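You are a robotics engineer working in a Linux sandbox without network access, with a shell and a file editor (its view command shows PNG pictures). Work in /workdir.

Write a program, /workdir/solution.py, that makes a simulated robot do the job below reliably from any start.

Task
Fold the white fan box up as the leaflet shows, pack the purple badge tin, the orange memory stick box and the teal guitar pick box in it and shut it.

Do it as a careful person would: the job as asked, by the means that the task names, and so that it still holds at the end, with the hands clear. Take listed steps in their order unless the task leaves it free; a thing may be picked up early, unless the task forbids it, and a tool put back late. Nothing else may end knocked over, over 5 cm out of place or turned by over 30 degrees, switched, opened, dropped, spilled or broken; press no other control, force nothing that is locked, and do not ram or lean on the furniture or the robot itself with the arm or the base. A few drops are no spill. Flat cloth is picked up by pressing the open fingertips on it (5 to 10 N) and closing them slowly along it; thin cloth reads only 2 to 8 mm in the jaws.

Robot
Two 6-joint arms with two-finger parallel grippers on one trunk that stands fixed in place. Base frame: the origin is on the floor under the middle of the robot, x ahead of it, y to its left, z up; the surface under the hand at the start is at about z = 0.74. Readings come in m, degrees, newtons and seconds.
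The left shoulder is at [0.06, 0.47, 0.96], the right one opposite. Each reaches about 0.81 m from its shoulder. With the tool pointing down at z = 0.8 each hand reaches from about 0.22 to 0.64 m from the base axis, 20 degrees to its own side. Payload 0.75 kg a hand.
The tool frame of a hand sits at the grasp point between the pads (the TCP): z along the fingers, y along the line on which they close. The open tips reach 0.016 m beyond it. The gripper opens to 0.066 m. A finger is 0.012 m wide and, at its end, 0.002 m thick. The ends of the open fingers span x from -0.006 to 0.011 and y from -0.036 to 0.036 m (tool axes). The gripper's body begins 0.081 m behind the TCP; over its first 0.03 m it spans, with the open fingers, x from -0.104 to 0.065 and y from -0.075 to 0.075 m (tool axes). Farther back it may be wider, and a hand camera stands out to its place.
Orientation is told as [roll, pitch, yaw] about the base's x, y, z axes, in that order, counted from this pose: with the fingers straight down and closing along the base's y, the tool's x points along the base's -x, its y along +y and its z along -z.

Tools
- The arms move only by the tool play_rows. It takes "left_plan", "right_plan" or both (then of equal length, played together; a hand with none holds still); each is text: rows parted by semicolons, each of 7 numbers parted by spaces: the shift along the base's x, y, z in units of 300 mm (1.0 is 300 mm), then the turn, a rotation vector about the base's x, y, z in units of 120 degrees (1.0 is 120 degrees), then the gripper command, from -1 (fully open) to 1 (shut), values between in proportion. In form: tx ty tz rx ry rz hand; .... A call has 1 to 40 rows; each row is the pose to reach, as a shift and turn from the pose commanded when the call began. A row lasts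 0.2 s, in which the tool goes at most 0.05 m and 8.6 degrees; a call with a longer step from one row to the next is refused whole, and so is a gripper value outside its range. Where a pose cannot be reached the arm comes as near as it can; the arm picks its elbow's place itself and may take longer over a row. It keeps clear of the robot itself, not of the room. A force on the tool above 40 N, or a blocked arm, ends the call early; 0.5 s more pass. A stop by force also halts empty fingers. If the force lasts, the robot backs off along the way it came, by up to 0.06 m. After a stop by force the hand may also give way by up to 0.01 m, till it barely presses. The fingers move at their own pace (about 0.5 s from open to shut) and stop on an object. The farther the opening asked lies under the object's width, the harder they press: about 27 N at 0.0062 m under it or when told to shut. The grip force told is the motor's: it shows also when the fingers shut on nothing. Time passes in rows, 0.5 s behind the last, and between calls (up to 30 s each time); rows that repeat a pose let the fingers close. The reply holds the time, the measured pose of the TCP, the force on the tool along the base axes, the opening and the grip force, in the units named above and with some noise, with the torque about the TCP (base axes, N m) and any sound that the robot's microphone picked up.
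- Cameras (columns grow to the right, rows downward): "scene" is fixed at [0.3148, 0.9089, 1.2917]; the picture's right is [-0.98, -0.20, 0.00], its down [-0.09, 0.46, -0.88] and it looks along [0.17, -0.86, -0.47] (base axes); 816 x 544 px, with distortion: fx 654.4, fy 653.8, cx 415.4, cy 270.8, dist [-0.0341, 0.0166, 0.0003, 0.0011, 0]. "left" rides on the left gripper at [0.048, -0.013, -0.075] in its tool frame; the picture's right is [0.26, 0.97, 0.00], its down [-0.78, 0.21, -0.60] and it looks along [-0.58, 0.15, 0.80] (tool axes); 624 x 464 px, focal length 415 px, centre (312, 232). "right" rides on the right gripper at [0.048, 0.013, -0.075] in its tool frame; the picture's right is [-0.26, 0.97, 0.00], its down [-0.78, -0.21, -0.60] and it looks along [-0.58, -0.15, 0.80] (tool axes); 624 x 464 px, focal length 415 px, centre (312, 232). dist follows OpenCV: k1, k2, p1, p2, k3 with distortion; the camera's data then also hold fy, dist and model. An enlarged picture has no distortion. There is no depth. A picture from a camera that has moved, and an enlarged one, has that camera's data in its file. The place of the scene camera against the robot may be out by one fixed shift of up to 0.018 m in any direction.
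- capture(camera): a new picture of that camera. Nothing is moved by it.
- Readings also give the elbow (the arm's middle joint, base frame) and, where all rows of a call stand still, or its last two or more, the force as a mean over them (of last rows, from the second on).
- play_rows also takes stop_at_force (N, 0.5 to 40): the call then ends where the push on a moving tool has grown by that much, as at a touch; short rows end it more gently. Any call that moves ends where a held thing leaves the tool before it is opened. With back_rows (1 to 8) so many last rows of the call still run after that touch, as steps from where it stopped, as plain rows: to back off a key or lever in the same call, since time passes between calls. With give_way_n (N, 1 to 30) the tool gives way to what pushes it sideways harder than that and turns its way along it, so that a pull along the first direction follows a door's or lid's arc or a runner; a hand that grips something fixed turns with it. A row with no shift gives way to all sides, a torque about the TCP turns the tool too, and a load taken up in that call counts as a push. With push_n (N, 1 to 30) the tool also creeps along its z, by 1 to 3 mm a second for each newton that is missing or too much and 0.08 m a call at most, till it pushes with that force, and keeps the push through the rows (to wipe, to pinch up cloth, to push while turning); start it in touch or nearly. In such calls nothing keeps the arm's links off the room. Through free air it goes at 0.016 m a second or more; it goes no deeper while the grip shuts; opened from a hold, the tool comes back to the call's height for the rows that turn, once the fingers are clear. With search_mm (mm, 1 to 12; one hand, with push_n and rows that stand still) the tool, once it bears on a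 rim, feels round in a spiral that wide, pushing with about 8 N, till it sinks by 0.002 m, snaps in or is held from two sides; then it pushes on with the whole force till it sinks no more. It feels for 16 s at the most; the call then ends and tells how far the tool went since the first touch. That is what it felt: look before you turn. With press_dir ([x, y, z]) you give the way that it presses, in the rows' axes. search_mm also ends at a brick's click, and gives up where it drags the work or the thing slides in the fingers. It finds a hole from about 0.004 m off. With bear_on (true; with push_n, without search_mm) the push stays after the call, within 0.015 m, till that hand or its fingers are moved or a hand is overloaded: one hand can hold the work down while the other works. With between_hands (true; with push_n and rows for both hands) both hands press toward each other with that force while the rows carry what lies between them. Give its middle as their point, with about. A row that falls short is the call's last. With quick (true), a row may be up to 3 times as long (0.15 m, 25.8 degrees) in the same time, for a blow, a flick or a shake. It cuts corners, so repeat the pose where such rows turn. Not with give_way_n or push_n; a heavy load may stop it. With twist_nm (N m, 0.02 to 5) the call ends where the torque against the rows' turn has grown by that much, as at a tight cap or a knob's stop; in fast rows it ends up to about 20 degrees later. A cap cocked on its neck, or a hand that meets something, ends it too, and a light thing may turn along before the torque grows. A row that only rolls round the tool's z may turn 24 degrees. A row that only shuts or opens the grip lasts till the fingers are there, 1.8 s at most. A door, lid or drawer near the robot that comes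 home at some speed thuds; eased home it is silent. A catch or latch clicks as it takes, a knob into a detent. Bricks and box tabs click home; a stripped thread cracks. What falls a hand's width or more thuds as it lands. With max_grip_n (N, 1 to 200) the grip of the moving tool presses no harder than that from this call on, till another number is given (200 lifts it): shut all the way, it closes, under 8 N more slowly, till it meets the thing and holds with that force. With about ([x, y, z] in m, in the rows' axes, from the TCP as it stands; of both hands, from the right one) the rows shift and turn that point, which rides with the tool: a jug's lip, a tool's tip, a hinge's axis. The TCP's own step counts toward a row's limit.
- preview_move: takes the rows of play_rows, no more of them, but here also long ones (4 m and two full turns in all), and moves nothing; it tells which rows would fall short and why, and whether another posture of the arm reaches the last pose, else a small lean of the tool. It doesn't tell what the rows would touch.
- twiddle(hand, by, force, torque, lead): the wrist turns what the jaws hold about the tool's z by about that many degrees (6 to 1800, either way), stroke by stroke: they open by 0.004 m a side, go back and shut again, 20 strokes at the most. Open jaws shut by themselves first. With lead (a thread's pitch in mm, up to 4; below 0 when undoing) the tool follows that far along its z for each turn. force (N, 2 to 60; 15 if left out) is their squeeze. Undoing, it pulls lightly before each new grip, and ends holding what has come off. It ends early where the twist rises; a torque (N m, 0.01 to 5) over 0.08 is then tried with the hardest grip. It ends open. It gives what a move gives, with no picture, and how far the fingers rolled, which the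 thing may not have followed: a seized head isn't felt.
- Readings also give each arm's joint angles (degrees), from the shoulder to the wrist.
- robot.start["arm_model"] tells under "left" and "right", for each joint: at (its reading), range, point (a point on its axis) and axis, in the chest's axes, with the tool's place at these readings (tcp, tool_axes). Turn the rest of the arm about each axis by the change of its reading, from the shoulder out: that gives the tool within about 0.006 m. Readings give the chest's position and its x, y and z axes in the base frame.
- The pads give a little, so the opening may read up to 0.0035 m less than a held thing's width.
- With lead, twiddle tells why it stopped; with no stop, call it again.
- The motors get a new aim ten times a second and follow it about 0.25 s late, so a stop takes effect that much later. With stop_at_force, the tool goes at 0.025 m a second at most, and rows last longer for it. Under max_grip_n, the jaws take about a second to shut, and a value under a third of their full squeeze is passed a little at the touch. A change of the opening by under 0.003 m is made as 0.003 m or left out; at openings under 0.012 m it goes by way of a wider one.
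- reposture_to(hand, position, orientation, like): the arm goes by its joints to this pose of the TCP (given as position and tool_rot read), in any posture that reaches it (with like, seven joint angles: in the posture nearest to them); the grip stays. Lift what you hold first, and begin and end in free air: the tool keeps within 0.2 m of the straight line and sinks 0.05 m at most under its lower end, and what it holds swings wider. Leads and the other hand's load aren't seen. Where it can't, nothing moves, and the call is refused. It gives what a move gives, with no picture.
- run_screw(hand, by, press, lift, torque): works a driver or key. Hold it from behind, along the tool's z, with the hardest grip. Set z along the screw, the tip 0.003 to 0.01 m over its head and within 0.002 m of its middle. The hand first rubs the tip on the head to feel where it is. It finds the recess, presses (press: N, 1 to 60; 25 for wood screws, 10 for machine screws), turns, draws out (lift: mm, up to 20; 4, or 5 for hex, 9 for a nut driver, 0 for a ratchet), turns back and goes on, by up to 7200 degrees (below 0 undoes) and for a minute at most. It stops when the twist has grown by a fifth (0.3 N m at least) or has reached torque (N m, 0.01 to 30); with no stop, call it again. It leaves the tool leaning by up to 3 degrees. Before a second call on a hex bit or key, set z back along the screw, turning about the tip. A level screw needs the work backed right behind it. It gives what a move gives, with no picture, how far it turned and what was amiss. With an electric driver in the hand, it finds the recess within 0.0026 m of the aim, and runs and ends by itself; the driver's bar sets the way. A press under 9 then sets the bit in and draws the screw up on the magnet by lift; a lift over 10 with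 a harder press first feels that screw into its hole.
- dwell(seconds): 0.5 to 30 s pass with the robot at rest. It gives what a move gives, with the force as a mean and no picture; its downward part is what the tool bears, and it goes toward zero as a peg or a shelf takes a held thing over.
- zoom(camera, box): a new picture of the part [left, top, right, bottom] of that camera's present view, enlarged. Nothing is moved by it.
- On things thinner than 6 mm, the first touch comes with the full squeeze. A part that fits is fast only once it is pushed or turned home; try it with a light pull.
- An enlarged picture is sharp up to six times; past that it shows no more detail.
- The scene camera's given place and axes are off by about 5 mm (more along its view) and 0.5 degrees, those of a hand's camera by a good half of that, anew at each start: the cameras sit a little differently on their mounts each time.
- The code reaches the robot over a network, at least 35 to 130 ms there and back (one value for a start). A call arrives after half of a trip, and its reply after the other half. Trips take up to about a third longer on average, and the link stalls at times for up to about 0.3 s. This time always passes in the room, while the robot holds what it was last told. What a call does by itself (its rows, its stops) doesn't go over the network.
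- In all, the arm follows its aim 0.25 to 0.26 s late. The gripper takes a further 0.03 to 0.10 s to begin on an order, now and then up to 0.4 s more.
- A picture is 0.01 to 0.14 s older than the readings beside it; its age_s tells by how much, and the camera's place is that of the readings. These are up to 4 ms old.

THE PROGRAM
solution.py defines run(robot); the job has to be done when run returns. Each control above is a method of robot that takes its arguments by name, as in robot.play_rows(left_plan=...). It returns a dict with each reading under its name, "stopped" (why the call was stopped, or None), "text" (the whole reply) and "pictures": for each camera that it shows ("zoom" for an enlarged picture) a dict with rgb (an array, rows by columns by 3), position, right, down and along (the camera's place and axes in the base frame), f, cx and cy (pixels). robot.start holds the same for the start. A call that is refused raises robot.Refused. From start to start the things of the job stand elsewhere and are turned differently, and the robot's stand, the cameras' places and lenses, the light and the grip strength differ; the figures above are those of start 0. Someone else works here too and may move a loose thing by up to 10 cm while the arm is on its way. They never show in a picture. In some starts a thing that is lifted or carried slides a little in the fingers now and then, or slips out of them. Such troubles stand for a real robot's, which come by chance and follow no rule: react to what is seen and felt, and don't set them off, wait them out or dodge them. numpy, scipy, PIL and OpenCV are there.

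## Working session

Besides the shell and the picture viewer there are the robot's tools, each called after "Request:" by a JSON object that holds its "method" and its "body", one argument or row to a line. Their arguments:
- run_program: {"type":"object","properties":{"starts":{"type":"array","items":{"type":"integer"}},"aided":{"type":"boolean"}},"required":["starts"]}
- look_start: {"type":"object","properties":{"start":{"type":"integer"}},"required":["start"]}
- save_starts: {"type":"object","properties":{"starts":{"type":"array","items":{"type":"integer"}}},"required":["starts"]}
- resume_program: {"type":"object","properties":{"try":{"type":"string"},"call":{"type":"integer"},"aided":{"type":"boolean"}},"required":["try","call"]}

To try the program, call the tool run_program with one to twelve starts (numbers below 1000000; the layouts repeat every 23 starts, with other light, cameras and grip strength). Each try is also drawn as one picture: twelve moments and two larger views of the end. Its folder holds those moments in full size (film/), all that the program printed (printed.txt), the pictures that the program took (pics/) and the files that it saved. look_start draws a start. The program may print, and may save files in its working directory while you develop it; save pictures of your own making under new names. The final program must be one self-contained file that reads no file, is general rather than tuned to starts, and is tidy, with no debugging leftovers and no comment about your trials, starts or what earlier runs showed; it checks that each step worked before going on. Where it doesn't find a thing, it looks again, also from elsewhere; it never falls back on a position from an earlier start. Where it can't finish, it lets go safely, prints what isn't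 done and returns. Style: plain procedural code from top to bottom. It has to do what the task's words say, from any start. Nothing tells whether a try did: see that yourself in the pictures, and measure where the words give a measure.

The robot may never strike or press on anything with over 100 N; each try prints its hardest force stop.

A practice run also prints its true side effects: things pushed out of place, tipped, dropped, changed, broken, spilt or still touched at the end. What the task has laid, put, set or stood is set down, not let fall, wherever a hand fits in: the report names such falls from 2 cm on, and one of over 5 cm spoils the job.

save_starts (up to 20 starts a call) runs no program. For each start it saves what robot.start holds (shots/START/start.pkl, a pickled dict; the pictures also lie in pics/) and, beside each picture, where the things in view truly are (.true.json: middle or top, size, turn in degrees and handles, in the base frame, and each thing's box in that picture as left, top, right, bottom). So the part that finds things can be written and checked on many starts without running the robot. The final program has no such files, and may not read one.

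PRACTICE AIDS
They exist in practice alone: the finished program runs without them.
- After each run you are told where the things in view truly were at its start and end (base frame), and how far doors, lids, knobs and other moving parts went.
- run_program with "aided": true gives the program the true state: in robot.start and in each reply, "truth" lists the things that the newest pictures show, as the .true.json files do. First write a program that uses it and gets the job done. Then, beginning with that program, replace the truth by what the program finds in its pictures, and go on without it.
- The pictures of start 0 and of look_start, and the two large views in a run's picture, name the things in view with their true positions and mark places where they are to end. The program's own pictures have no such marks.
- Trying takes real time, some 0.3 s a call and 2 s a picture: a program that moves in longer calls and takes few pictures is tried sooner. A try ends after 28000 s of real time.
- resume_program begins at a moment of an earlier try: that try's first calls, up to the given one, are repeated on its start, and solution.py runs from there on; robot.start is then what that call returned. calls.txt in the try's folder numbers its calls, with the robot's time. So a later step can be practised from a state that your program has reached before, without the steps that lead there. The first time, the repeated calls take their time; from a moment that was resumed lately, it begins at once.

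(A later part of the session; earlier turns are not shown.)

View /workdir/start0/pics/000_scene.png

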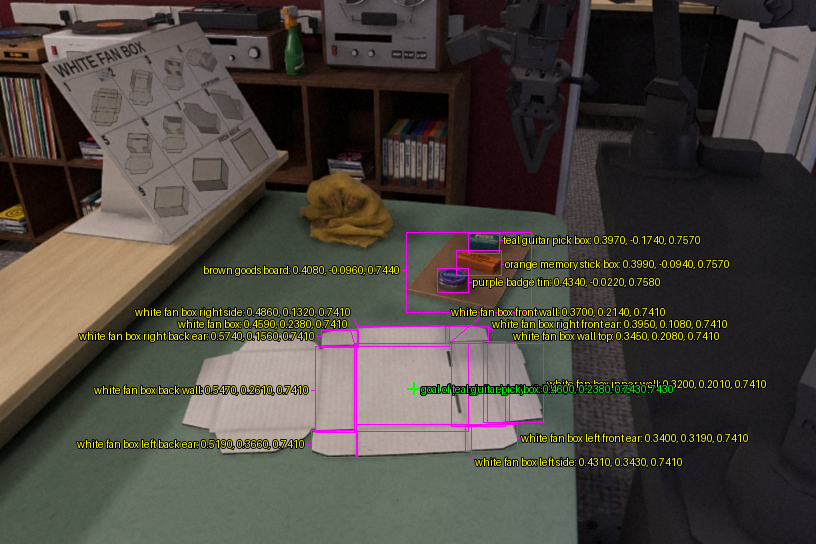

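```bash
cd /workdir && ls && ls src dev runs && wc -l src/*.py && cat src/a_arm.py
```

```text
dev
pics
runs
shots
solution.py
src
start0
dev:
all0.png
ba.py
ba2.py
base.py
build.py
card.py
e1.py
e2.py
e3.py
e4.py
e5.py
e6.py
e7.py
fits.pkl
fr.py
fr2.py
leaf.png
lib.py
m1.py
m2.py
m3.py
m4.py
mont.py
rect.png
t1.py
t2.py
t3.py
t4.py
v.png

runs:
002_start0
003_start2
004_start0
005_start13
006_start19
007_start13
007_start19
008_start13
008_start19
009_start19
010_start19
011_start19
012_start19
013_start19
014_start19
015_start19
016_start19

src:
a_arm.py
b_card.py
c_cal.py
d_fold.py
z_dev.py
  343 src/a_arm.py
  322 src/b_card.py
   36 src/c_cal.py
  101 src/d_fold.py
   45 src/z_dev.py
  847 total
import numpy as np
import cv2
from scipy.spatial.transform import Rotation

UP = np.array([0.0, 0.0, 1.0])
DOWN = np.diag([-1.0, 1.0, -1.0])
HANDS = ('left', 'right')
TABLE = 0.74
OPEN = 0.066
TIP = 0.016
JOINTS = [0, 1, 3, 4, 5, 6]
STATE = {}
ARM = {h: {} for h in HANDS}


class Stuck(Exception):
    """A step could not be done."""


# ---------------------------------------------------------------- poses

def sin(deg):
    return np.sin(np.radians(deg))


def cos(deg):
    return np.cos(np.radians(deg))


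def unit(v):
    return np.asarray(v, float) / np.linalg.norm(v)


def exp(w):
    return cv2.Rodrigues(np.asarray(w, float))[0]


def log(R):
    return Rotation.from_matrix(R).as_rotvec()


def rot(axis, deg):
    return exp(unit(axis) * np.radians(deg))


def pose(p=(0, 0, 0), R=np.eye(3)):
    T = np.eye(4)
    T[:3, :3], T[:3, 3] = R, p
    return T


def inv(T):
    return pose(-T[:3, :3].T @ T[:3, 3], T[:3, :3].T)


def apply(T, X):
    return np.asarray(X, float) @ T[:3, :3].T + T[:3, 3]


def turn_about(point, axis, deg):
    R = rot(axis, deg)
    return pose(np.asarray(point, float) - R @ point, R)


def between(A, B, t):
    return pose(A[:3, 3] + (B[:3, 3] - A[:3, 3]) * t, exp(log(B[:3, :3] @ A[:3, :3].T) * t) @ A[:3, :3])


def apart(A, B):
    """Distance and angle in degrees between two poses."""
    return np.linalg.norm(A[:3, 3] - B[:3, 3]), np.degrees(np.linalg.norm(log(A[:3, :3] @ B[:3, :3].T)))


def axes(z, y):
    """Tool orientation with the fingers along z, closing along y."""
    z = unit(z)
    y = unit(np.asarray(y, float) - z * np.dot(y, z))
    return np.column_stack([np.cross(y, z), y, z])


# ---------------------------------------------------------------- arms

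def chain(h, q):
    """Tool pose, Jacobian and joint places for joint angles q."""
    m = ARM[h]
    T, turns, points = m['chest'], [], []
    for axis, point, angle in zip(m['axis'], m['point'], q - m['at']):
        turns.append(T[:3, :3] @ axis)
        points.append(T[:3, :3] @ point + T[:3, 3])
        R = exp(axis * np.radians(angle))
        T = T @ pose(point - R @ point, R)
    T = T @ m['tool']
    turns, points = np.array(turns), np.array(points)
    return T, np.vstack([np.cross(turns, T[:3, 3] - points).T, turns.T]), points


def fk(h, q):
    return chain(h, q)[0]


def ik(h, T, q):
    """Joint angles near q for tool pose T, or None."""
    q = np.array(q, float)
    for _ in range(40):
        F, J, _ = chain(h, q)
        e = np.r_[T[:3, 3] - F[:3, 3], cv2.Rodrigues(T[:3, :3] @ F[:3, :3].T)[0].ravel()]
        if np.abs(e).max() < 2e-5:
            return q
        d = np.degrees(np.linalg.solve(J.T @ J + 1e-6 * np.eye(6), J.T @ e))
        q += d * min(1, 25 / np.abs(d).max())
    return None


def joint_room(h, q):
    """Degrees left to the nearest joint limit or singular posture; below 0 if q is not usable."""
    if q is None:
        return -99.0
    low, high = ARM[h]['range'].T
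    return min((q - low - 6).min(), (high - 6 - q).min(), q[2] - 22, 158 - q[2], abs(q[4]) - 8)


def postures(h, T):
    """The usable elbow-up joint angles for tool pose T."""
    found = []
    wrist = T[:3, 3] - .2 * T[:3, 2] - apply(ARM[h]['chest'], ARM[h]['point'][1])
    if not .12 < np.linalg.norm(wrist) < .59:
        return found
    waist = np.degrees(np.arctan2(wrist[1], wrist[0])) * ARM[h]['axis'][0][2]
    for roll in (-90, 90):
        q = ik(h, T, [waist, 25, 90, 0, 60, roll])
        if q is not None:
            break
    if q is not None:
        for flip in (q, q * [1, 1, 1, 1, -1, 1] + [0, 0, 0, 180, 0, 180]):
            flip = (flip + 180) % 360 - 180
            if joint_room(h, flip) > 0:
                found.append(flip)
    return found


def weight_torque(h, q):
    T, J, points = chain(h, q)
    masses = ((1, .8, (points[1] + points[2]) / 2), (2, .6, (points[2] + points[4]) / 2), (4, .9, points[4] + .08 * T[:3, 2]),
              (5, .1, points[4] + .09 * T[:3, 2] - .07 * T[:3, 0]))
    return np.array([sum(np.cross(c - points[j], -9.81 * m * UP) @ J[3:, j] for k, m, c in masses if k >= j) for j in range(6)])


def servo_error(h, q):
    """Per joint, in degrees: how far it sags under the arm's weight, and how far friction makes it trail."""
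    g = weight_torque(h, q)
    return g * [0, -.11, -.11, .3, -.15, -4], np.array([.18, .27 + .07 * abs(g[1]), .38, .18, .22, .15])


def read_pose(h):
    r = STATE['reply']
    return pose(r[h + '_position'], Rotation.from_euler('xyz', r[h + '_tool_rot'], degrees=True).as_matrix() @ DOWN)


def read_joints(h):
    q = np.array(STATE['reply'][h + '_joint angles'])[JOINTS]
    fine = ik(h, read_pose(h), q)
    return q if fine is None or np.abs(fine - q).max() > .5 else fine


def joints(h):
    return read_joints(h) + ARM[h]['offset']


def tool(h):
    return fk(h, joints(h))


def aim(h):
    return fk(h, ARM[h]['q'])


def force(h):
    return np.array(STATE['reply'].get(h + '_mean force', STATE['reply'][h + '_ft_force']))


def opening(h):
    return STATE['reply'][h + '_finger_gap']


def set_up(robot):
    start = robot.start
    STATE.update(robot=robot, reply=start)
    for h in HANDS:
        m = start['arm_model'][h]
        ARM[h].update({k: np.array(m[k], float)[JOINTS] for k in ('at', 'range', 'point', 'axis')})
        ARM[h].update(chest=pose(start['chest position'], np.array(start['chest axes']).T), offset=np.zeros(6), gap=OPEN,
                      tool=pose(m['tcp'], exp(log(np.array(m['tool_axes']).T))), trim=np.zeros(6))
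        ARM[h]['axis'] /= np.linalg.norm(ARM[h]['axis'], axis=1)[:, None]
        ARM[h]['q'] = read_joints(h)
        ARM[h]['sent'] = fk(h, ARM[h]['q'] + servo_error(h, ARM[h]['q'])[0])


def send(plans, **options):
    """Play rows given as commanded poses and openings. False if the call ended early."""
    rows = {}
    for h, plan in plans.items():
        last = ARM[h]['sent']
        rows[h + '_plan'] = ';'.join(' '.join('%.6f' % x for x in np.r_[
            (T[:3, 3] - last[:3, 3]) / .3, np.degrees(log(T[:3, :3] @ last[:3, :3].T)) / 120,
            np.clip(1 - 2 * gap / OPEN, -1, 1)]) for T, gap in plan)
    reply = STATE['reply'] = STATE['robot'].play_rows(**rows, **options)
    ended = bool(reply['stopped']) or 'out of reach' in reply['text']
    for h, plan in plans.items():
        ARM[h]['sent'], ARM[h]['gap'] = plan[-1]
        if ended:
            ARM[h]['sent'], ARM[h]['q'] = read_pose(h), joints(h)
        if ended or 'push_n' in options:
            ARM[h]['lost'] = True
    LOG.extend((h, ARM[h]['sent'], read_joints(h), reply[h + '_ft_force'], reply[h + '_wrist_torque']) for h in plans if not ended)  # DEV
    if ended:  # DEV
        print('ENDED', [l for l in reply['text'].split('\n') if 'stopped' in l or 'reach' in l])  # DEV
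    return not ended


def play(plans, **options):
    """Take the hands through lists of (true joint angles, opening), making up for sag and friction."""
    count = max(len(p) for p in plans.values())
    commands = {}
    for h, plan in plans.items():
        before, way, commands[h] = joints(h), np.zeros(6), []
        for q, gap in plan + plan[-1:] * (count - len(plan)):
            if np.abs(q - before).max() > 1e-3:
                way = np.clip((q - before) / .06, -1, 1)
            sag, friction = servo_error(h, q)
            commands[h].append((fk(h, q - ARM[h]['offset'] + sag + way * friction + ARM[h]['trim']), gap))
            before = q
        ARM[h]['q'] = before
    limit = 2.9 if options.get('quick') else .97
    rows = {h: [] for h in plans}
    for i in range(count):
        last = {h: rows[h][-1][0] if rows[h] else ARM[h]['sent'] for h in plans}
        n = max(int(max(np.divide(apart(last[h], commands[h][i][0]), (.05, 8.6))) / limit) + 1 for h in plans)
        for h in plans:
            rows[h] += [(between(last[h], commands[h][i][0], (k + 1) / n), commands[h][i][1]) for k in range(n)]
    total = len(next(iter(rows.values())))
    return all(send({h: r[k:k + 40] for h, r in rows.items()}, **options) for k in range(0, total, 40))


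def line(h, poses, gap=None, step=.03, turn=6.5, start=None):
    """A plan along straight lines through these tool poses."""
    q = ARM[h]['q'] if start is None else start
    A, plan = fk(h, q), []
    for B in poses:
        n = int(max(np.divide(apart(A, B), (step, turn))) + .999) or 1
        for i in range(n):
            q = ik(h, between(A, B, (i + 1) / n), q)
            if joint_room(h, q) < -4:
                raise Stuck('the %s arm does not reach' % h)
            plan.append((q, ARM[h]['gap'] if gap is None else gap))
        A = B
    return plan


def swing(h, goal, gap=None, start=None):
    """A plan straight through joint space."""
    q = ARM[h]['q'] if start is None else start
    way = [fk(h, q + (goal - q) * t) for t in np.linspace(0, 1, 9)]
    n = int(8 * max(max(np.divide(apart(A, B), (.04, 8))) for A, B in zip(way, way[1:]))) + 1
    return [(q + (goal - q) * (i + 1) / n, ARM[h]['gap'] if gap is None else gap) for i in range(n)]


def move(h, poses, gap=None, step=.03, turn=6.5, **options):
    return play({h: line(h, poses, gap, step, turn)}, **options)


def grip(h, gap, **options):
    return send({h: [(ARM[h]['sent'], gap)]}, **options)


def settle(h, tolerance=.0007, tries=3):
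    """Nudge the command until the hand is where it is meant to be."""
    for _ in range(tries):
        off = ARM[h]['q'] - joints(h)
        if np.linalg.norm(apply(aim(h), TIP * UP) - apply(tool(h), TIP * UP)) < tolerance and np.abs(off).max() < .6:
            return
        sag, friction = servo_error(h, ARM[h]['q'])
        rest = read_joints(h) + sag
        lead = ik(h, ARM[h]['sent'], rest) - rest
        way = np.sign(off) * (np.abs(off) > .04)
        lead = np.where(way == 0, lead, way * np.maximum(way * lead, .85 * friction) + off)
        send({h: [(fk(h, rest + lead), ARM[h]['gap'])]})


def resync(h):
    """Make the commanded pose known again by giving it outright, in free air."""
    q = read_joints(h)
    T = fk(h, q + servo_error(h, q)[0])
    turn = Rotation.from_matrix(T[:3, :3] @ DOWN).as_euler('xyz', degrees=True)
    STATE['reply'] = STATE['robot'].reposture_to(hand=h, position=T[:3, 3].tolist(), orientation=turn.tolist(),
                                                 like=STATE['reply'][h + '_joint angles'])
    ARM[h].update(sent=T, q=joints(h), lost=False)


def lifted(T, height):
    return pose(height * UP) @ T


def lowest(h, q):
    """Height of the hand's lowest part over the table."""
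    return np.vstack(arm_bodies(h, q, ARM[h]['gap'])[:6])[:, 2].min() - TABLE


def room_along(h, q, poses):
    """The least joint room on the way through these poses, less something for wide swings of the wrist."""
    try:
        way = np.array([q] + [p for p, _ in line(h, poses, step=.04, turn=10, start=q)])
    except Stuck:
        return -99.0
    return min(min(joint_room(h, p) for p in way), 25) - max(np.abs(np.diff(way, axis=0)).max(initial=0) - 20, 0)


def choose(h, options):
    """Of several lists of poses, the one that the arm follows best: its index, first joint angles and room."""
    rated = [(room_along(h, q, poses[1:]), -np.abs(q - ARM[h]['q']).max(), i, q)
             for i, poses in enumerate(options) for q in postures(h, poses[0])]
    if not rated or max(r[0] for r in rated) < -3:
        raise Stuck('the %s arm does not reach' % h)
    room, _, i, q = max(rated, key=lambda r: r[0] + r[1] / 30)
    return i, q, room


def travel(h, goal, gap=None, clear=.1):
    """Go to these joint angles over the top of the work."""
    for extra in (0, .04, .08, .12, .16, .2):
        ends = [ik(h, lifted(fk(h, q), max(clear + extra - lowest(h, q), 0)), q) for q in (ARM[h]['q'], goal)]
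        if ends[0] is not None and ends[1] is not None and min(
                lowest(h, ends[0] + (ends[1] - ends[0]) * t) for t in np.linspace(0, 1, 12)) > clear - .015:
            break
    else:
        raise Stuck('the %s arm finds no way' % h)
    plan = line(h, [fk(h, ends[0])], step=.04) + swing(h, ends[1], gap, ends[0])
    if ARM[h].get('lost'):
        play({h: plan})
        resync(h)
        plan = []
    play({h: plan + line(h, [fk(h, goal)], gap, start=ends[1])})
```

```bash
cd /workdir && cat src/b_card.py src/c_cal.py
```

```text
# ---------------------------------------------------------------- the box as a model
# Box frame: origin on the table under the middle of the floor panel, u to the box's right,
# v towards the lid, z up. Outlines are those of the flat blank, in mm.
THICK = 0.003
DIM = {'side':131.7,'sv': 66.4, 'eu0': 89.5, 'eu1': 129.8, 'fe': 124.6, 'fc': 104.2, 'ec': 119.8, 'be': 118.1, 'bc': 98.0, 'wall': 86.9, 'top': 83.9, 'iw': 81.0, 'iv': 164.3, 'lid': 82.8, 'lv': 242.3, 'wu': 119.2, 'w0': 119.9, 'w1': 159.7, 'w2': 221.0, 'w3': 235.1, 'wa': 122.4, 'wb': 91.8, 'wc': 133.2, 'wd': 103.8, 't0': 77.4, 't1': 65.7, 'tv': 278.7}


def make_panels(d):
    """name: (parent, hinge point, hinge axis, outline, indices of the outline's creased sides)"""
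    def both(pts):
        return pts + [(-u, v) for u, v in pts[::-1]]
    panels = {
        'floor': (None, (0, 0), (1, 0), both([(86.5, -69), (86.5, 69)]), (0, 1, 2, 3)),
        'front': ('floor', (0, -69), (-1, 0), both([(d['wall'], -114), (d['wall'], -69)]), (1, 3)),
        'top': ('front', (0, -114), (-1, 0), both([(d['top'], -121), (d['top'], -114)]), (1, 3)),
        'inner': ('top', (0, -121), (-1, 0), both([(d['iw'], -d['iv']), (d['top'], -121)]), (1,)),
        'back': ('floor', (0, 69), (1, 0), both([(d['wall'], 69), (d['wall'], 114.2)]), (1, 3)),
        'lid': ('back', (0, 114.2), (1, 0), both([(d['lid'], 114.2), (d['lid'], d['lv'])]), (0, 1, 2, 3)),
        'tuck': ('lid', (0, d['lv']), (1, 0), both([(d['t0'], d['lv']), (d['t1'], d['tv'])]), (3,))}
    for name, s in (('L', -1), ('R', 1)):
        def flip(pts):
            return [(s * u, v) for u, v in pts]
        panels['side' + name] = ('floor', (s * 86.5, 0), (0, -s), flip(
            [(86.5, -d['sv']), (d['side'], -d['sv']), (d['side'], d['sv']), (86.5, d['sv'])]), (0, 2, 3))
        panels['front_ear' + name] = ('side' + name, (0, -65.8), (-1, 0), flip(
            [(d['eu0'], -d['fe']), (d['ec'], -d['fe']), (d['eu1'], -d['fc']), (d['eu1'], -65.8), (d['eu0'], -65.8)]), (3,))
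        panels['back_ear' + name] = ('side' + name, (0, 65.8), (1, 0), flip(
            [(d['eu0'], d['be']), (d['ec'], d['be']), (d['eu1'], d['bc']), (d['eu1'], 65.8), (d['eu0'], 65.8)]), (3,))
        panels['wing' + name] = ('lid', (s * 82.3, 0), (0, -s), flip(
            [(d['lid'], d['w0']), (d['wb'], d['wa']), (d['wd'], d['wc']), (d['wu'], d['w1']), (d['wu'], d['w2']),
             (d['lid'], d['w3'])]), (5,))
    return panels


PANELS = make_panels(DIM)


def panel_poses(angles):
    """Pose of every panel (flat coordinates to box frame) for these crease angles."""
    out = {}
    for name, (parent, point, axis, _, _) in PANELS.items():
        p = np.r_[np.array(point) / 1000, THICK / 2]
        R = rot(np.r_[axis, 0], angles.get(name, 0.0))
        out[name] = (out[parent] if parent else np.eye(4)) @ pose(p - R @ p, R)
    return out


def prism(outline):
    """Half-spaces (n, c) with n.x <= c of a panel: its cut sides, then its upper and lower face."""
    a = np.array(outline, float) / 1000
    e = np.roll(a, -1, 0) - a
    n = np.column_stack([e[:, 1], -e[:, 0]]) / np.linalg.norm(e, axis=1)[:, None]
    n *= np.sign(((a - a.mean(0)) * n).sum(1))[:, None]
    return (np.vstack([np.column_stack([n, 0 * n[:, 0]]), UP, -UP]), np.r_[(n * a).sum(1), THICK, 0.0])


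def cast(eye, rays, normals, offsets):
    """Where rays enter a convex body: distance (inf for a miss) and index of the face."""
    along = rays @ normals.T
    with np.errstate(divide='ignore', invalid='ignore'):
        t = (offsets - normals @ eye) / along
    enter = np.where(along < 0, t, -np.inf)
    near, far = enter.max(1), np.where(along > 0, t, np.inf).min(1)
    return np.where((near < far) & (near > 0), near, np.inf), enter.argmax(1)


def finger_points(gap, s):
    """Corners of one finger in the tool frame; s is the side it is on."""
    rings = ((.016, .0065, 0, .002), (-.034, .025, .004, .024), (-.049, .030, .006, .028), (-.085, .022, .007, .028))
    return np.array([(x * w + .0025 - .002 * s, s * (gap / 2 + y), z) for z, w, y0, y1 in rings for x in (-1, 1) for y in (y0, y1)])


def camera_pose(pic):
    return pose(pic['position'], exp(log(np.column_stack([pic['right'], pic['down'], pic['along']]))))


def project(pic, C, X):
    """Pixels and depths of points X for a camera at pose C."""
    q = (X - C[:3, 3]) @ C[:3, :3]
    z = np.maximum(q[:, 2], 1e-4)
    return np.column_stack([q[:, 0] / z * pic['f'] + pic['cx'], q[:, 1] / z * pic['f'] + pic['cy']]), q[:, 2]


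def pixel_rays(pic, C, px):
    return np.column_stack([(px[:, 0] - pic['cx']) / pic['f'], (px[:, 1] - pic['cy']) / pic['f'], np.ones(len(px))]) @ C[:3, :3].T


def edge_samples(spacing=.004):
    """Points along the panels' rims on both faces: panel, point, direction, side index, face height."""
    out = []
    for i, (_, _, _, outline, _) in enumerate(PANELS.values()):
        a = np.array(outline, float) / 1000
        for k in range(len(a)):
            e = a[(k + 1) % len(a)] - a[k]
            n = max(1, int(np.linalg.norm(e) / spacing))
            for t in (np.arange(n) + .5) / n:
                out += [np.r_[i, a[k] + e * t, z, e / np.linalg.norm(e), 0, k] for z in (0, THICK)]
    return np.array(out)


def what_is_seen(poses, eye, rays):
    """For each ray the depth, the panel hit (-1: none) and whether it is hit on a cut side."""
    depth, panel, cut = np.full(len(rays), np.inf), np.full(len(rays), -1), np.zeros(len(rays), bool)
    for i, (name, (_, _, _, outline, creases)) in enumerate(PANELS.items()):
        T = poses[name]
        t, face = cast(T[:3, :3].T @ (eye - T[:3, 3]), rays @ T[:3, :3], *prism(outline))
        nearer = t < depth
        depth[nearer], panel[nearer] = t[nearer], i
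        cut[nearer] = ((face < len(outline)) & ~np.isin(face, creases))[nearer]
    return depth, panel, cut


def visible_edges(pic, C, angles, samples):
    """The model's rim points that show as card against a cut edge (kind 0) or against the table (kind 1)."""
    poses = panel_poses(angles)
    T = np.array(list(poses.values()))[samples[:, 0].astype(int)]
    X = np.einsum('nij,nj->ni', T[:, :3, :3], samples[:, 1:4]) + T[:, :3, 3]
    px, z = project(pic, C, X)
    tangent = project(pic, C, X + 1e-4 * np.einsum('nij,nj->ni', T[:, :3, :3], samples[:, 4:7]))[0] - px
    normal = tangent[:, ::-1] * [1, -1] / (np.linalg.norm(tangent, axis=1)[:, None] + 1e-12)
    h, w = pic['rgb'].shape[:2]
    keep = (z > .02) & (px[:, 0] > 3) & (px[:, 0] < w - 4) & (px[:, 1] > 3) & (px[:, 1] < h - 4)
    samples, X, px, z, normal = samples[keep], X[keep], px[keep], z[keep], normal[keep]
    da, pa, ca = what_is_seen(poses, C[:3, 3], pixel_rays(pic, C, px + 1.3 * normal))
    db, pb, cb = what_is_seen(poses, C[:3, 3], pixel_rays(pic, C, px - 1.3 * normal))
    white_a, white_b = (pa >= 0) & ~ca, (pb >= 0) & ~cb
    own = ((pa == samples[:, 0]) | (pb == samples[:, 0])) & (np.minimum(da, db) > z - .004)
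    edge = what_is_seen(poses, C[:3, 3], pixel_rays(pic, C, px))[0] > z - .0012
    keep = own & edge & (white_a != white_b)
    normal[white_a] *= -1
    kind = np.where(ca | cb, 0, 1)
    return samples[keep], normal[keep], kind[keep]


def channels(pic):
    """Log brightness and greenness of a picture, kept with it."""
    if 'channels' not in pic:
        rgb = cv2.GaussianBlur(pic['rgb'].astype(np.float32), (0, 0), .7)
        pic['channels'] = np.log(rgb.mean(2) + 25), np.log(rgb[..., 1] + 12) - np.log(rgb[..., 0] + 12)
    return pic['channels']


def profiles(image, px, normal, reach):
    s = np.arange(-reach, reach + .01, .5)
    at = (px[:, None] + s[None, :, None] * normal[:, None]).astype(np.float32)
    return cv2.remap(image, at[..., 0], at[..., 1], cv2.INTER_LINEAR, borderMode=cv2.BORDER_REPLICATE), s


def edge_response(pic, px, normal, kind, reach):
    """How much each place along the normals looks like the expected edge (0 to about 1)."""
    light, green = channels(pic)
    l, s = profiles(light, px, normal, reach + 2)
    g, _ = profiles(green, px, normal, reach + 2)
    hidden, _ = profiles(pic['hidden'], px, normal, reach + 2)
    dark, greener = l[:, :-8] - l[:, 8:], g[:, 8:] - g[:, :-8]
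    fine = np.where(kind[:, None] == 0, l[:, 3:-5] - l[:, 5:-3], (g[:, 5:-3] - g[:, 3:-5]) * 2 + .5 * (l[:, 3:-5] - l[:, 5:-3]))
    strength = np.where(kind[:, None] == 0, dark / .7, np.maximum(greener / .2, (dark - .5) / .7))
    strength = np.clip(strength, 0, 1) * (hidden[:, 4:-4] < .01) * np.clip((pic['table_green'] - g[:, :-8]) / .1, 0, 1)
    return strength, fine, s[4:-4]


def find_edges(pic, px, normal, kind, reach):
    """Offset along each normal of the best edge nearby, and its strength."""
    strength, fine, s = edge_response(pic, px, normal, kind, reach)
    peak = np.zeros(fine.shape, bool)
    peak[:, 1:-1] = (fine[:, 1:-1] >= fine[:, :-2]) & (fine[:, 1:-1] > fine[:, 2:])
    score = strength * peak * np.exp(-.5 * (s / (.8 * reach)) ** 2) * np.sqrt(np.clip(fine / .3, 0, 1))
    k = np.clip(score.argmax(1), 1, len(s) - 2)
    i = np.arange(len(k))
    a, b, c = fine[i, k - 1], fine[i, k], fine[i, k + 1]
    return s[k] + .25 * np.clip((a - c) / np.minimum(a - 2 * b + c, -1e-6), -1, 1), strength[i, k] * (score[i, k] > .05)


def model_points(samples, angles):
    T = np.array(list(panel_poses(angles).values()))[samples[:, 0].astype(int)]
    return np.einsum('nij,nj->ni', T[:, :3, :3], samples[:, 1:4]) + T[:, :3, 3]


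# ---------------------------------------------------------------- fitting the model to pictures

BOX = {'pose': None, 'angles': {}}
SAMPLES = edge_samples()
SEEN = {'scene': np.zeros(6), 'left': np.zeros(6), 'right': np.zeros(6)}


def shifted(x):
    return pose(x[:3], exp(x[3:]))


def hide_body(mask, pic, C, points):
    """Mark the convex hull of these points, as far as it lies ahead of the camera."""
    local = apply(inv(C), points)
    ahead, behind = local[local[:, 2] > .01], local[local[:, 2] <= .01]
    if len(ahead) and len(behind):
        t = (ahead[:, None, 2] - .01) / (ahead[:, None, 2] - behind[None, :, 2])
        ahead = np.vstack([ahead, (ahead[:, None] + t[..., None] * (behind[None] - ahead[:, None])).reshape(-1, 3)])
    if len(ahead) > 2:
        cv2.fillConvexPoly(mask, cv2.convexHull(project(pic, np.eye(4), ahead)[0].astype(np.int32)), 1)


def corners(x, y, z):
    return np.array([(a, b, c) for a in x for b in y for c in z], float)


def arm_bodies(h, q, gap):
    """The arm as clouds of points whose hulls cover it: two fingers, then the rest."""
    T, _, points = chain(h, q)
    hand = [finger_points(gap, -1), finger_points(gap, 1), corners((-.03, .03), (-.075, .075), (-.11, -.081)),
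            corners((.03, .067), (-.027, .027), (-.105, -.07)), corners((-.106, 0), (-.025, .025), (-.15, -.1)),
            corners((-.035, .035), (-.03, .03), (-.22, -.1))]
    cube = corners(*[(-.03, .03)] * 3)
    return [apply(T, b) for b in hand] + [np.vstack([points[a] + cube, points[b] + cube]) for a, b in ((4, 2), (2, 0))]


def view_pose(view, offset=None, mount=None):
    """Where the camera of a picture truly was."""
    cam = view['camera']
    mount = SEEN[cam] if mount is None else mount
    if cam == 'scene':
        return camera_pose(view) @ shifted(mount)
    return fk(cam, view['q'] + (ARM[cam]['offset'] if offset is None else offset)) @ view['mount'] @ shifted(mount)


def as_view(pic, cam):
    """A picture with what is needed to place it, and with the robot's own parts marked."""
    view = dict(pic, camera=cam, table_green=.15)
    if cam != 'scene':
        view['q'] = read_joints(cam)
        view['mount'] = inv(fk(cam, view['q'])) @ camera_pose(pic)
    C, mask = view_pose(view), np.zeros(pic['rgb'].shape[:2], np.uint8)
    for h in HANDS:
        for body in arm_bodies(h, joints(h), opening(h))[:2 if h == cam else None]:
            hide_body(mask, view, C, body)
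    black = (cv2.GaussianBlur(pic['rgb'].max(2), (0, 0), 1) < 70).astype(np.uint8)
    black = cv2.morphologyEx(black, cv2.MORPH_OPEN, np.ones((17, 17), np.uint8)) & cv2.dilate(mask, np.ones((61, 61), np.uint8))
    view['hidden'] = cv2.dilate(mask | black, np.ones((13, 13), np.uint8)).astype(np.float32)
    VIEWS.append((view, dict(BOX['angles']), BOX['pose'], STATE['reply'].get('truth')))  # DEV
    return view


def look(cam):
    return as_view(STATE['robot'].capture(camera=cam)['pictures'][cam], cam)


def look_from_afar(centre, radius):
    """An enlarged picture of the scene camera around a point."""
    pic = STATE['robot'].start['pictures']['scene'] if 'scene' not in STATE else STATE['scene']
    (at,), (depth,) = project(pic, camera_pose(pic) @ shifted(SEEN['scene']), np.array([centre]))
    size = np.array(pic['rgb'].shape[1::-1])
    half = np.minimum(np.array([1, size[1] / size[0]]) * max(radius / depth * pic['f'], size[0] / 12), size / 2)
    at = np.clip(at, half, size - half)
    box = [int(x) for x in np.r_[at - half, at + half]]
    return as_view(STATE['robot'].zoom(camera='scene', box=box)['pictures']['zoom'], 'scene')


def fit(views, spread, reaches):
    """Fit the box to the edges in these pictures. spread names what may change, and by about how much:
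    'box' (6 numbers), creases (degrees), a camera's mount or an arm's joint offsets. Returns the share of
    each panel's expected edge points that was found, and how many were expected."""
    blocks, sigma = {}, []
    slack = [.0007] * 3 + [.0025] * 3
    for key, s in list(spread.items()) + [(i, slack) for i in range(len(views))]:
        s = np.atleast_1d(s)
        blocks[key] = np.arange(len(sigma), len(sigma) + len(s))
        sigma += list(s)
    sigma = np.array(sigma, float)
    x = np.zeros(len(sigma))

    def part(x, key, size=6):
        return x[blocks[key]] if key in blocks else np.zeros(size)

    def angles_of(x):
        return {name: BOX['angles'].get(name, 0.0) + part(x, name, 1)[0] for name in PANELS}

    def eye(x, i):
        cam = views[i]['camera']
        offset = None if cam == 'scene' else ARM[cam]['offset'] + part(x, cam + ' joints')
        C = view_pose(views[i], offset, SEEN[cam] + part(x, cam))
        return inv(BOX['pose'] @ shifted(part(x, 'box'))) @ C @ shifted(part(x, i))

    creases = [k for k in blocks if k in PANELS]
    for reach in reaches:
        H, g = np.eye(len(x)), -x / sigma
        found, wanted = np.zeros(len(PANELS)), np.zeros(len(PANELS))
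        angles = angles_of(x)
        for i, view in enumerate(views):
            C = eye(x, i)
            samples, normal, kind = visible_edges(view, C, angles, SAMPLES)
            X = model_points(samples, angles)
            px, depth = project(view, C, X)
            free = view['hidden'][px[:, 1].astype(int), px[:, 0].astype(int)] == 0
            if free.sum() < 3:
                continue
            samples, normal, kind, X, px, depth = (a[free] for a in (samples, normal, kind, X, px, depth))
            per_mm = view['f'] / depth / 1000
            search = np.clip(reach * np.median(per_mm), 2.5, 70)
            d, strength = find_edges(view, px, normal, kind, np.round(search))
            np.add.at(wanted, samples[:, 0].astype(int), 1)
            np.add.at(found, samples[:, 0].astype(int), (strength > .4) & (np.abs(d) < np.maximum(1.5, per_mm)))
            J = np.zeros((len(d), len(x)))
            for key in [k for k in ('box', view['camera'], view['camera'] + ' joints', i) if k in blocks] + creases:
                for j in blocks[key]:
                    y = x.copy()
                    y[j] += sigma[j] * 1e-3
                    moved = project(view, C, model_points(samples, angles_of(y))) if key in PANELS else project(view, eye(y, i), X)
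                    J[:, j] = ((moved[0] - px) * normal).sum(1) * 1e3
            weight = (strength > .4) / (1 + (4 * d / search) ** 2) / (search / 2) ** 2
            H += J.T @ (J * weight[:, None])
            g += J.T @ (weight * d)
        x += sigma * np.linalg.solve(H, g)
    BOX['angles'] = angles_of(x)
    BOX['pose'] = BOX['pose'] @ shifted(part(x, 'box'))
    for cam in SEEN:
        SEEN[cam] = SEEN[cam] + part(x, cam)
    for h in HANDS:
        ARM[h]['offset'] = ARM[h]['offset'] + part(x, h + ' joints')
        ARM[h]['q'] = ARM[h]['q'] + part(x, h + ' joints')
    doubt = sigma * np.sqrt(np.diag(np.linalg.inv(H)))
    return dict(share=found.sum() / max(wanted.sum(), 1), found=dict(zip(PANELS, found)), wanted=dict(zip(PANELS, wanted)),
                doubt={key: doubt[j] for key, j in blocks.items()})


ON_TABLE = np.array([1, 1, .01, .002, .002, 6])
JOINT_DOUBT = [.8, .8, .8, 2.5, 1.5, 2.0]
MOUNT_DOUBT = [.003] * 3 + [.005] * 3


def viewing_posture(h, target, distance, tilt, heading, spin):
    """Joint angles with which the hand's camera looks at a point from this far, tilted towards a heading."""
    R = rot([-sin(heading), cos(heading), 0], -tilt) @ rot(UP, spin) @ DOWN
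    ray = unit([-.45, .1 if h == 'left' else -.1, .9])
    T = pose(target - R @ (np.array([.048, 0, -.075]) + ray * distance), R)
    found = [q for q in postures(h, T) if q[4] > 0 and abs(q[3]) < 80]
    return found[0] if found and T[2, 3] > TABLE + .09 else None


def calibrate(h, count=8):
    """Look at the flat blank from several postures and work out the arm's joint offsets and its camera's place."""
    rng = np.random.default_rng(1)
    options = []
    for _ in range(400):
        target = apply(BOX['pose'], [rng.uniform(-.06, .06), rng.uniform(-.08, .12), 0])
        q = viewing_posture(h, target, rng.uniform(.2, .36), rng.uniform(0, 45), rng.uniform(0, 360), rng.uniform(-150, 150))
        if q is not None and unit(target - apply(fk(h, q), [.048, 0, -.075]))[2] < -.6 and joint_room(h, q) > 6:
            options.append(q)
    chosen = [min(options, key=lambda q: np.abs(q - ARM[h]['q']).sum())]
    while len(chosen) < count:
        chosen.append(max(options, key=lambda q: min(np.linalg.norm((q - c) * [2, 1, 1, 1.5, 1.5, .7]) for c in chosen)))
    views, first = [], (ARM[h]['offset'], SEEN[h])
    while chosen:
        q = chosen.pop(int(np.argmin([np.abs(c - ARM[h]['q']).max() for c in chosen])))
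        play({h: swing(h, q)})
        views.append(look(h))
    r = fit(views, {'box': ON_TABLE * .004, h + ' joints': JOINT_DOUBT, h: MOUNT_DOUBT}, (25, 18, 12, 8, 5, 3, 2, 1.5, 1, 1))
    print(h, r['share'], ARM[h]['offset'], r['doubt'][h + ' joints'], SEEN[h] * 1000, r['doubt'][h] * 1000)  # DEV
    return views
```

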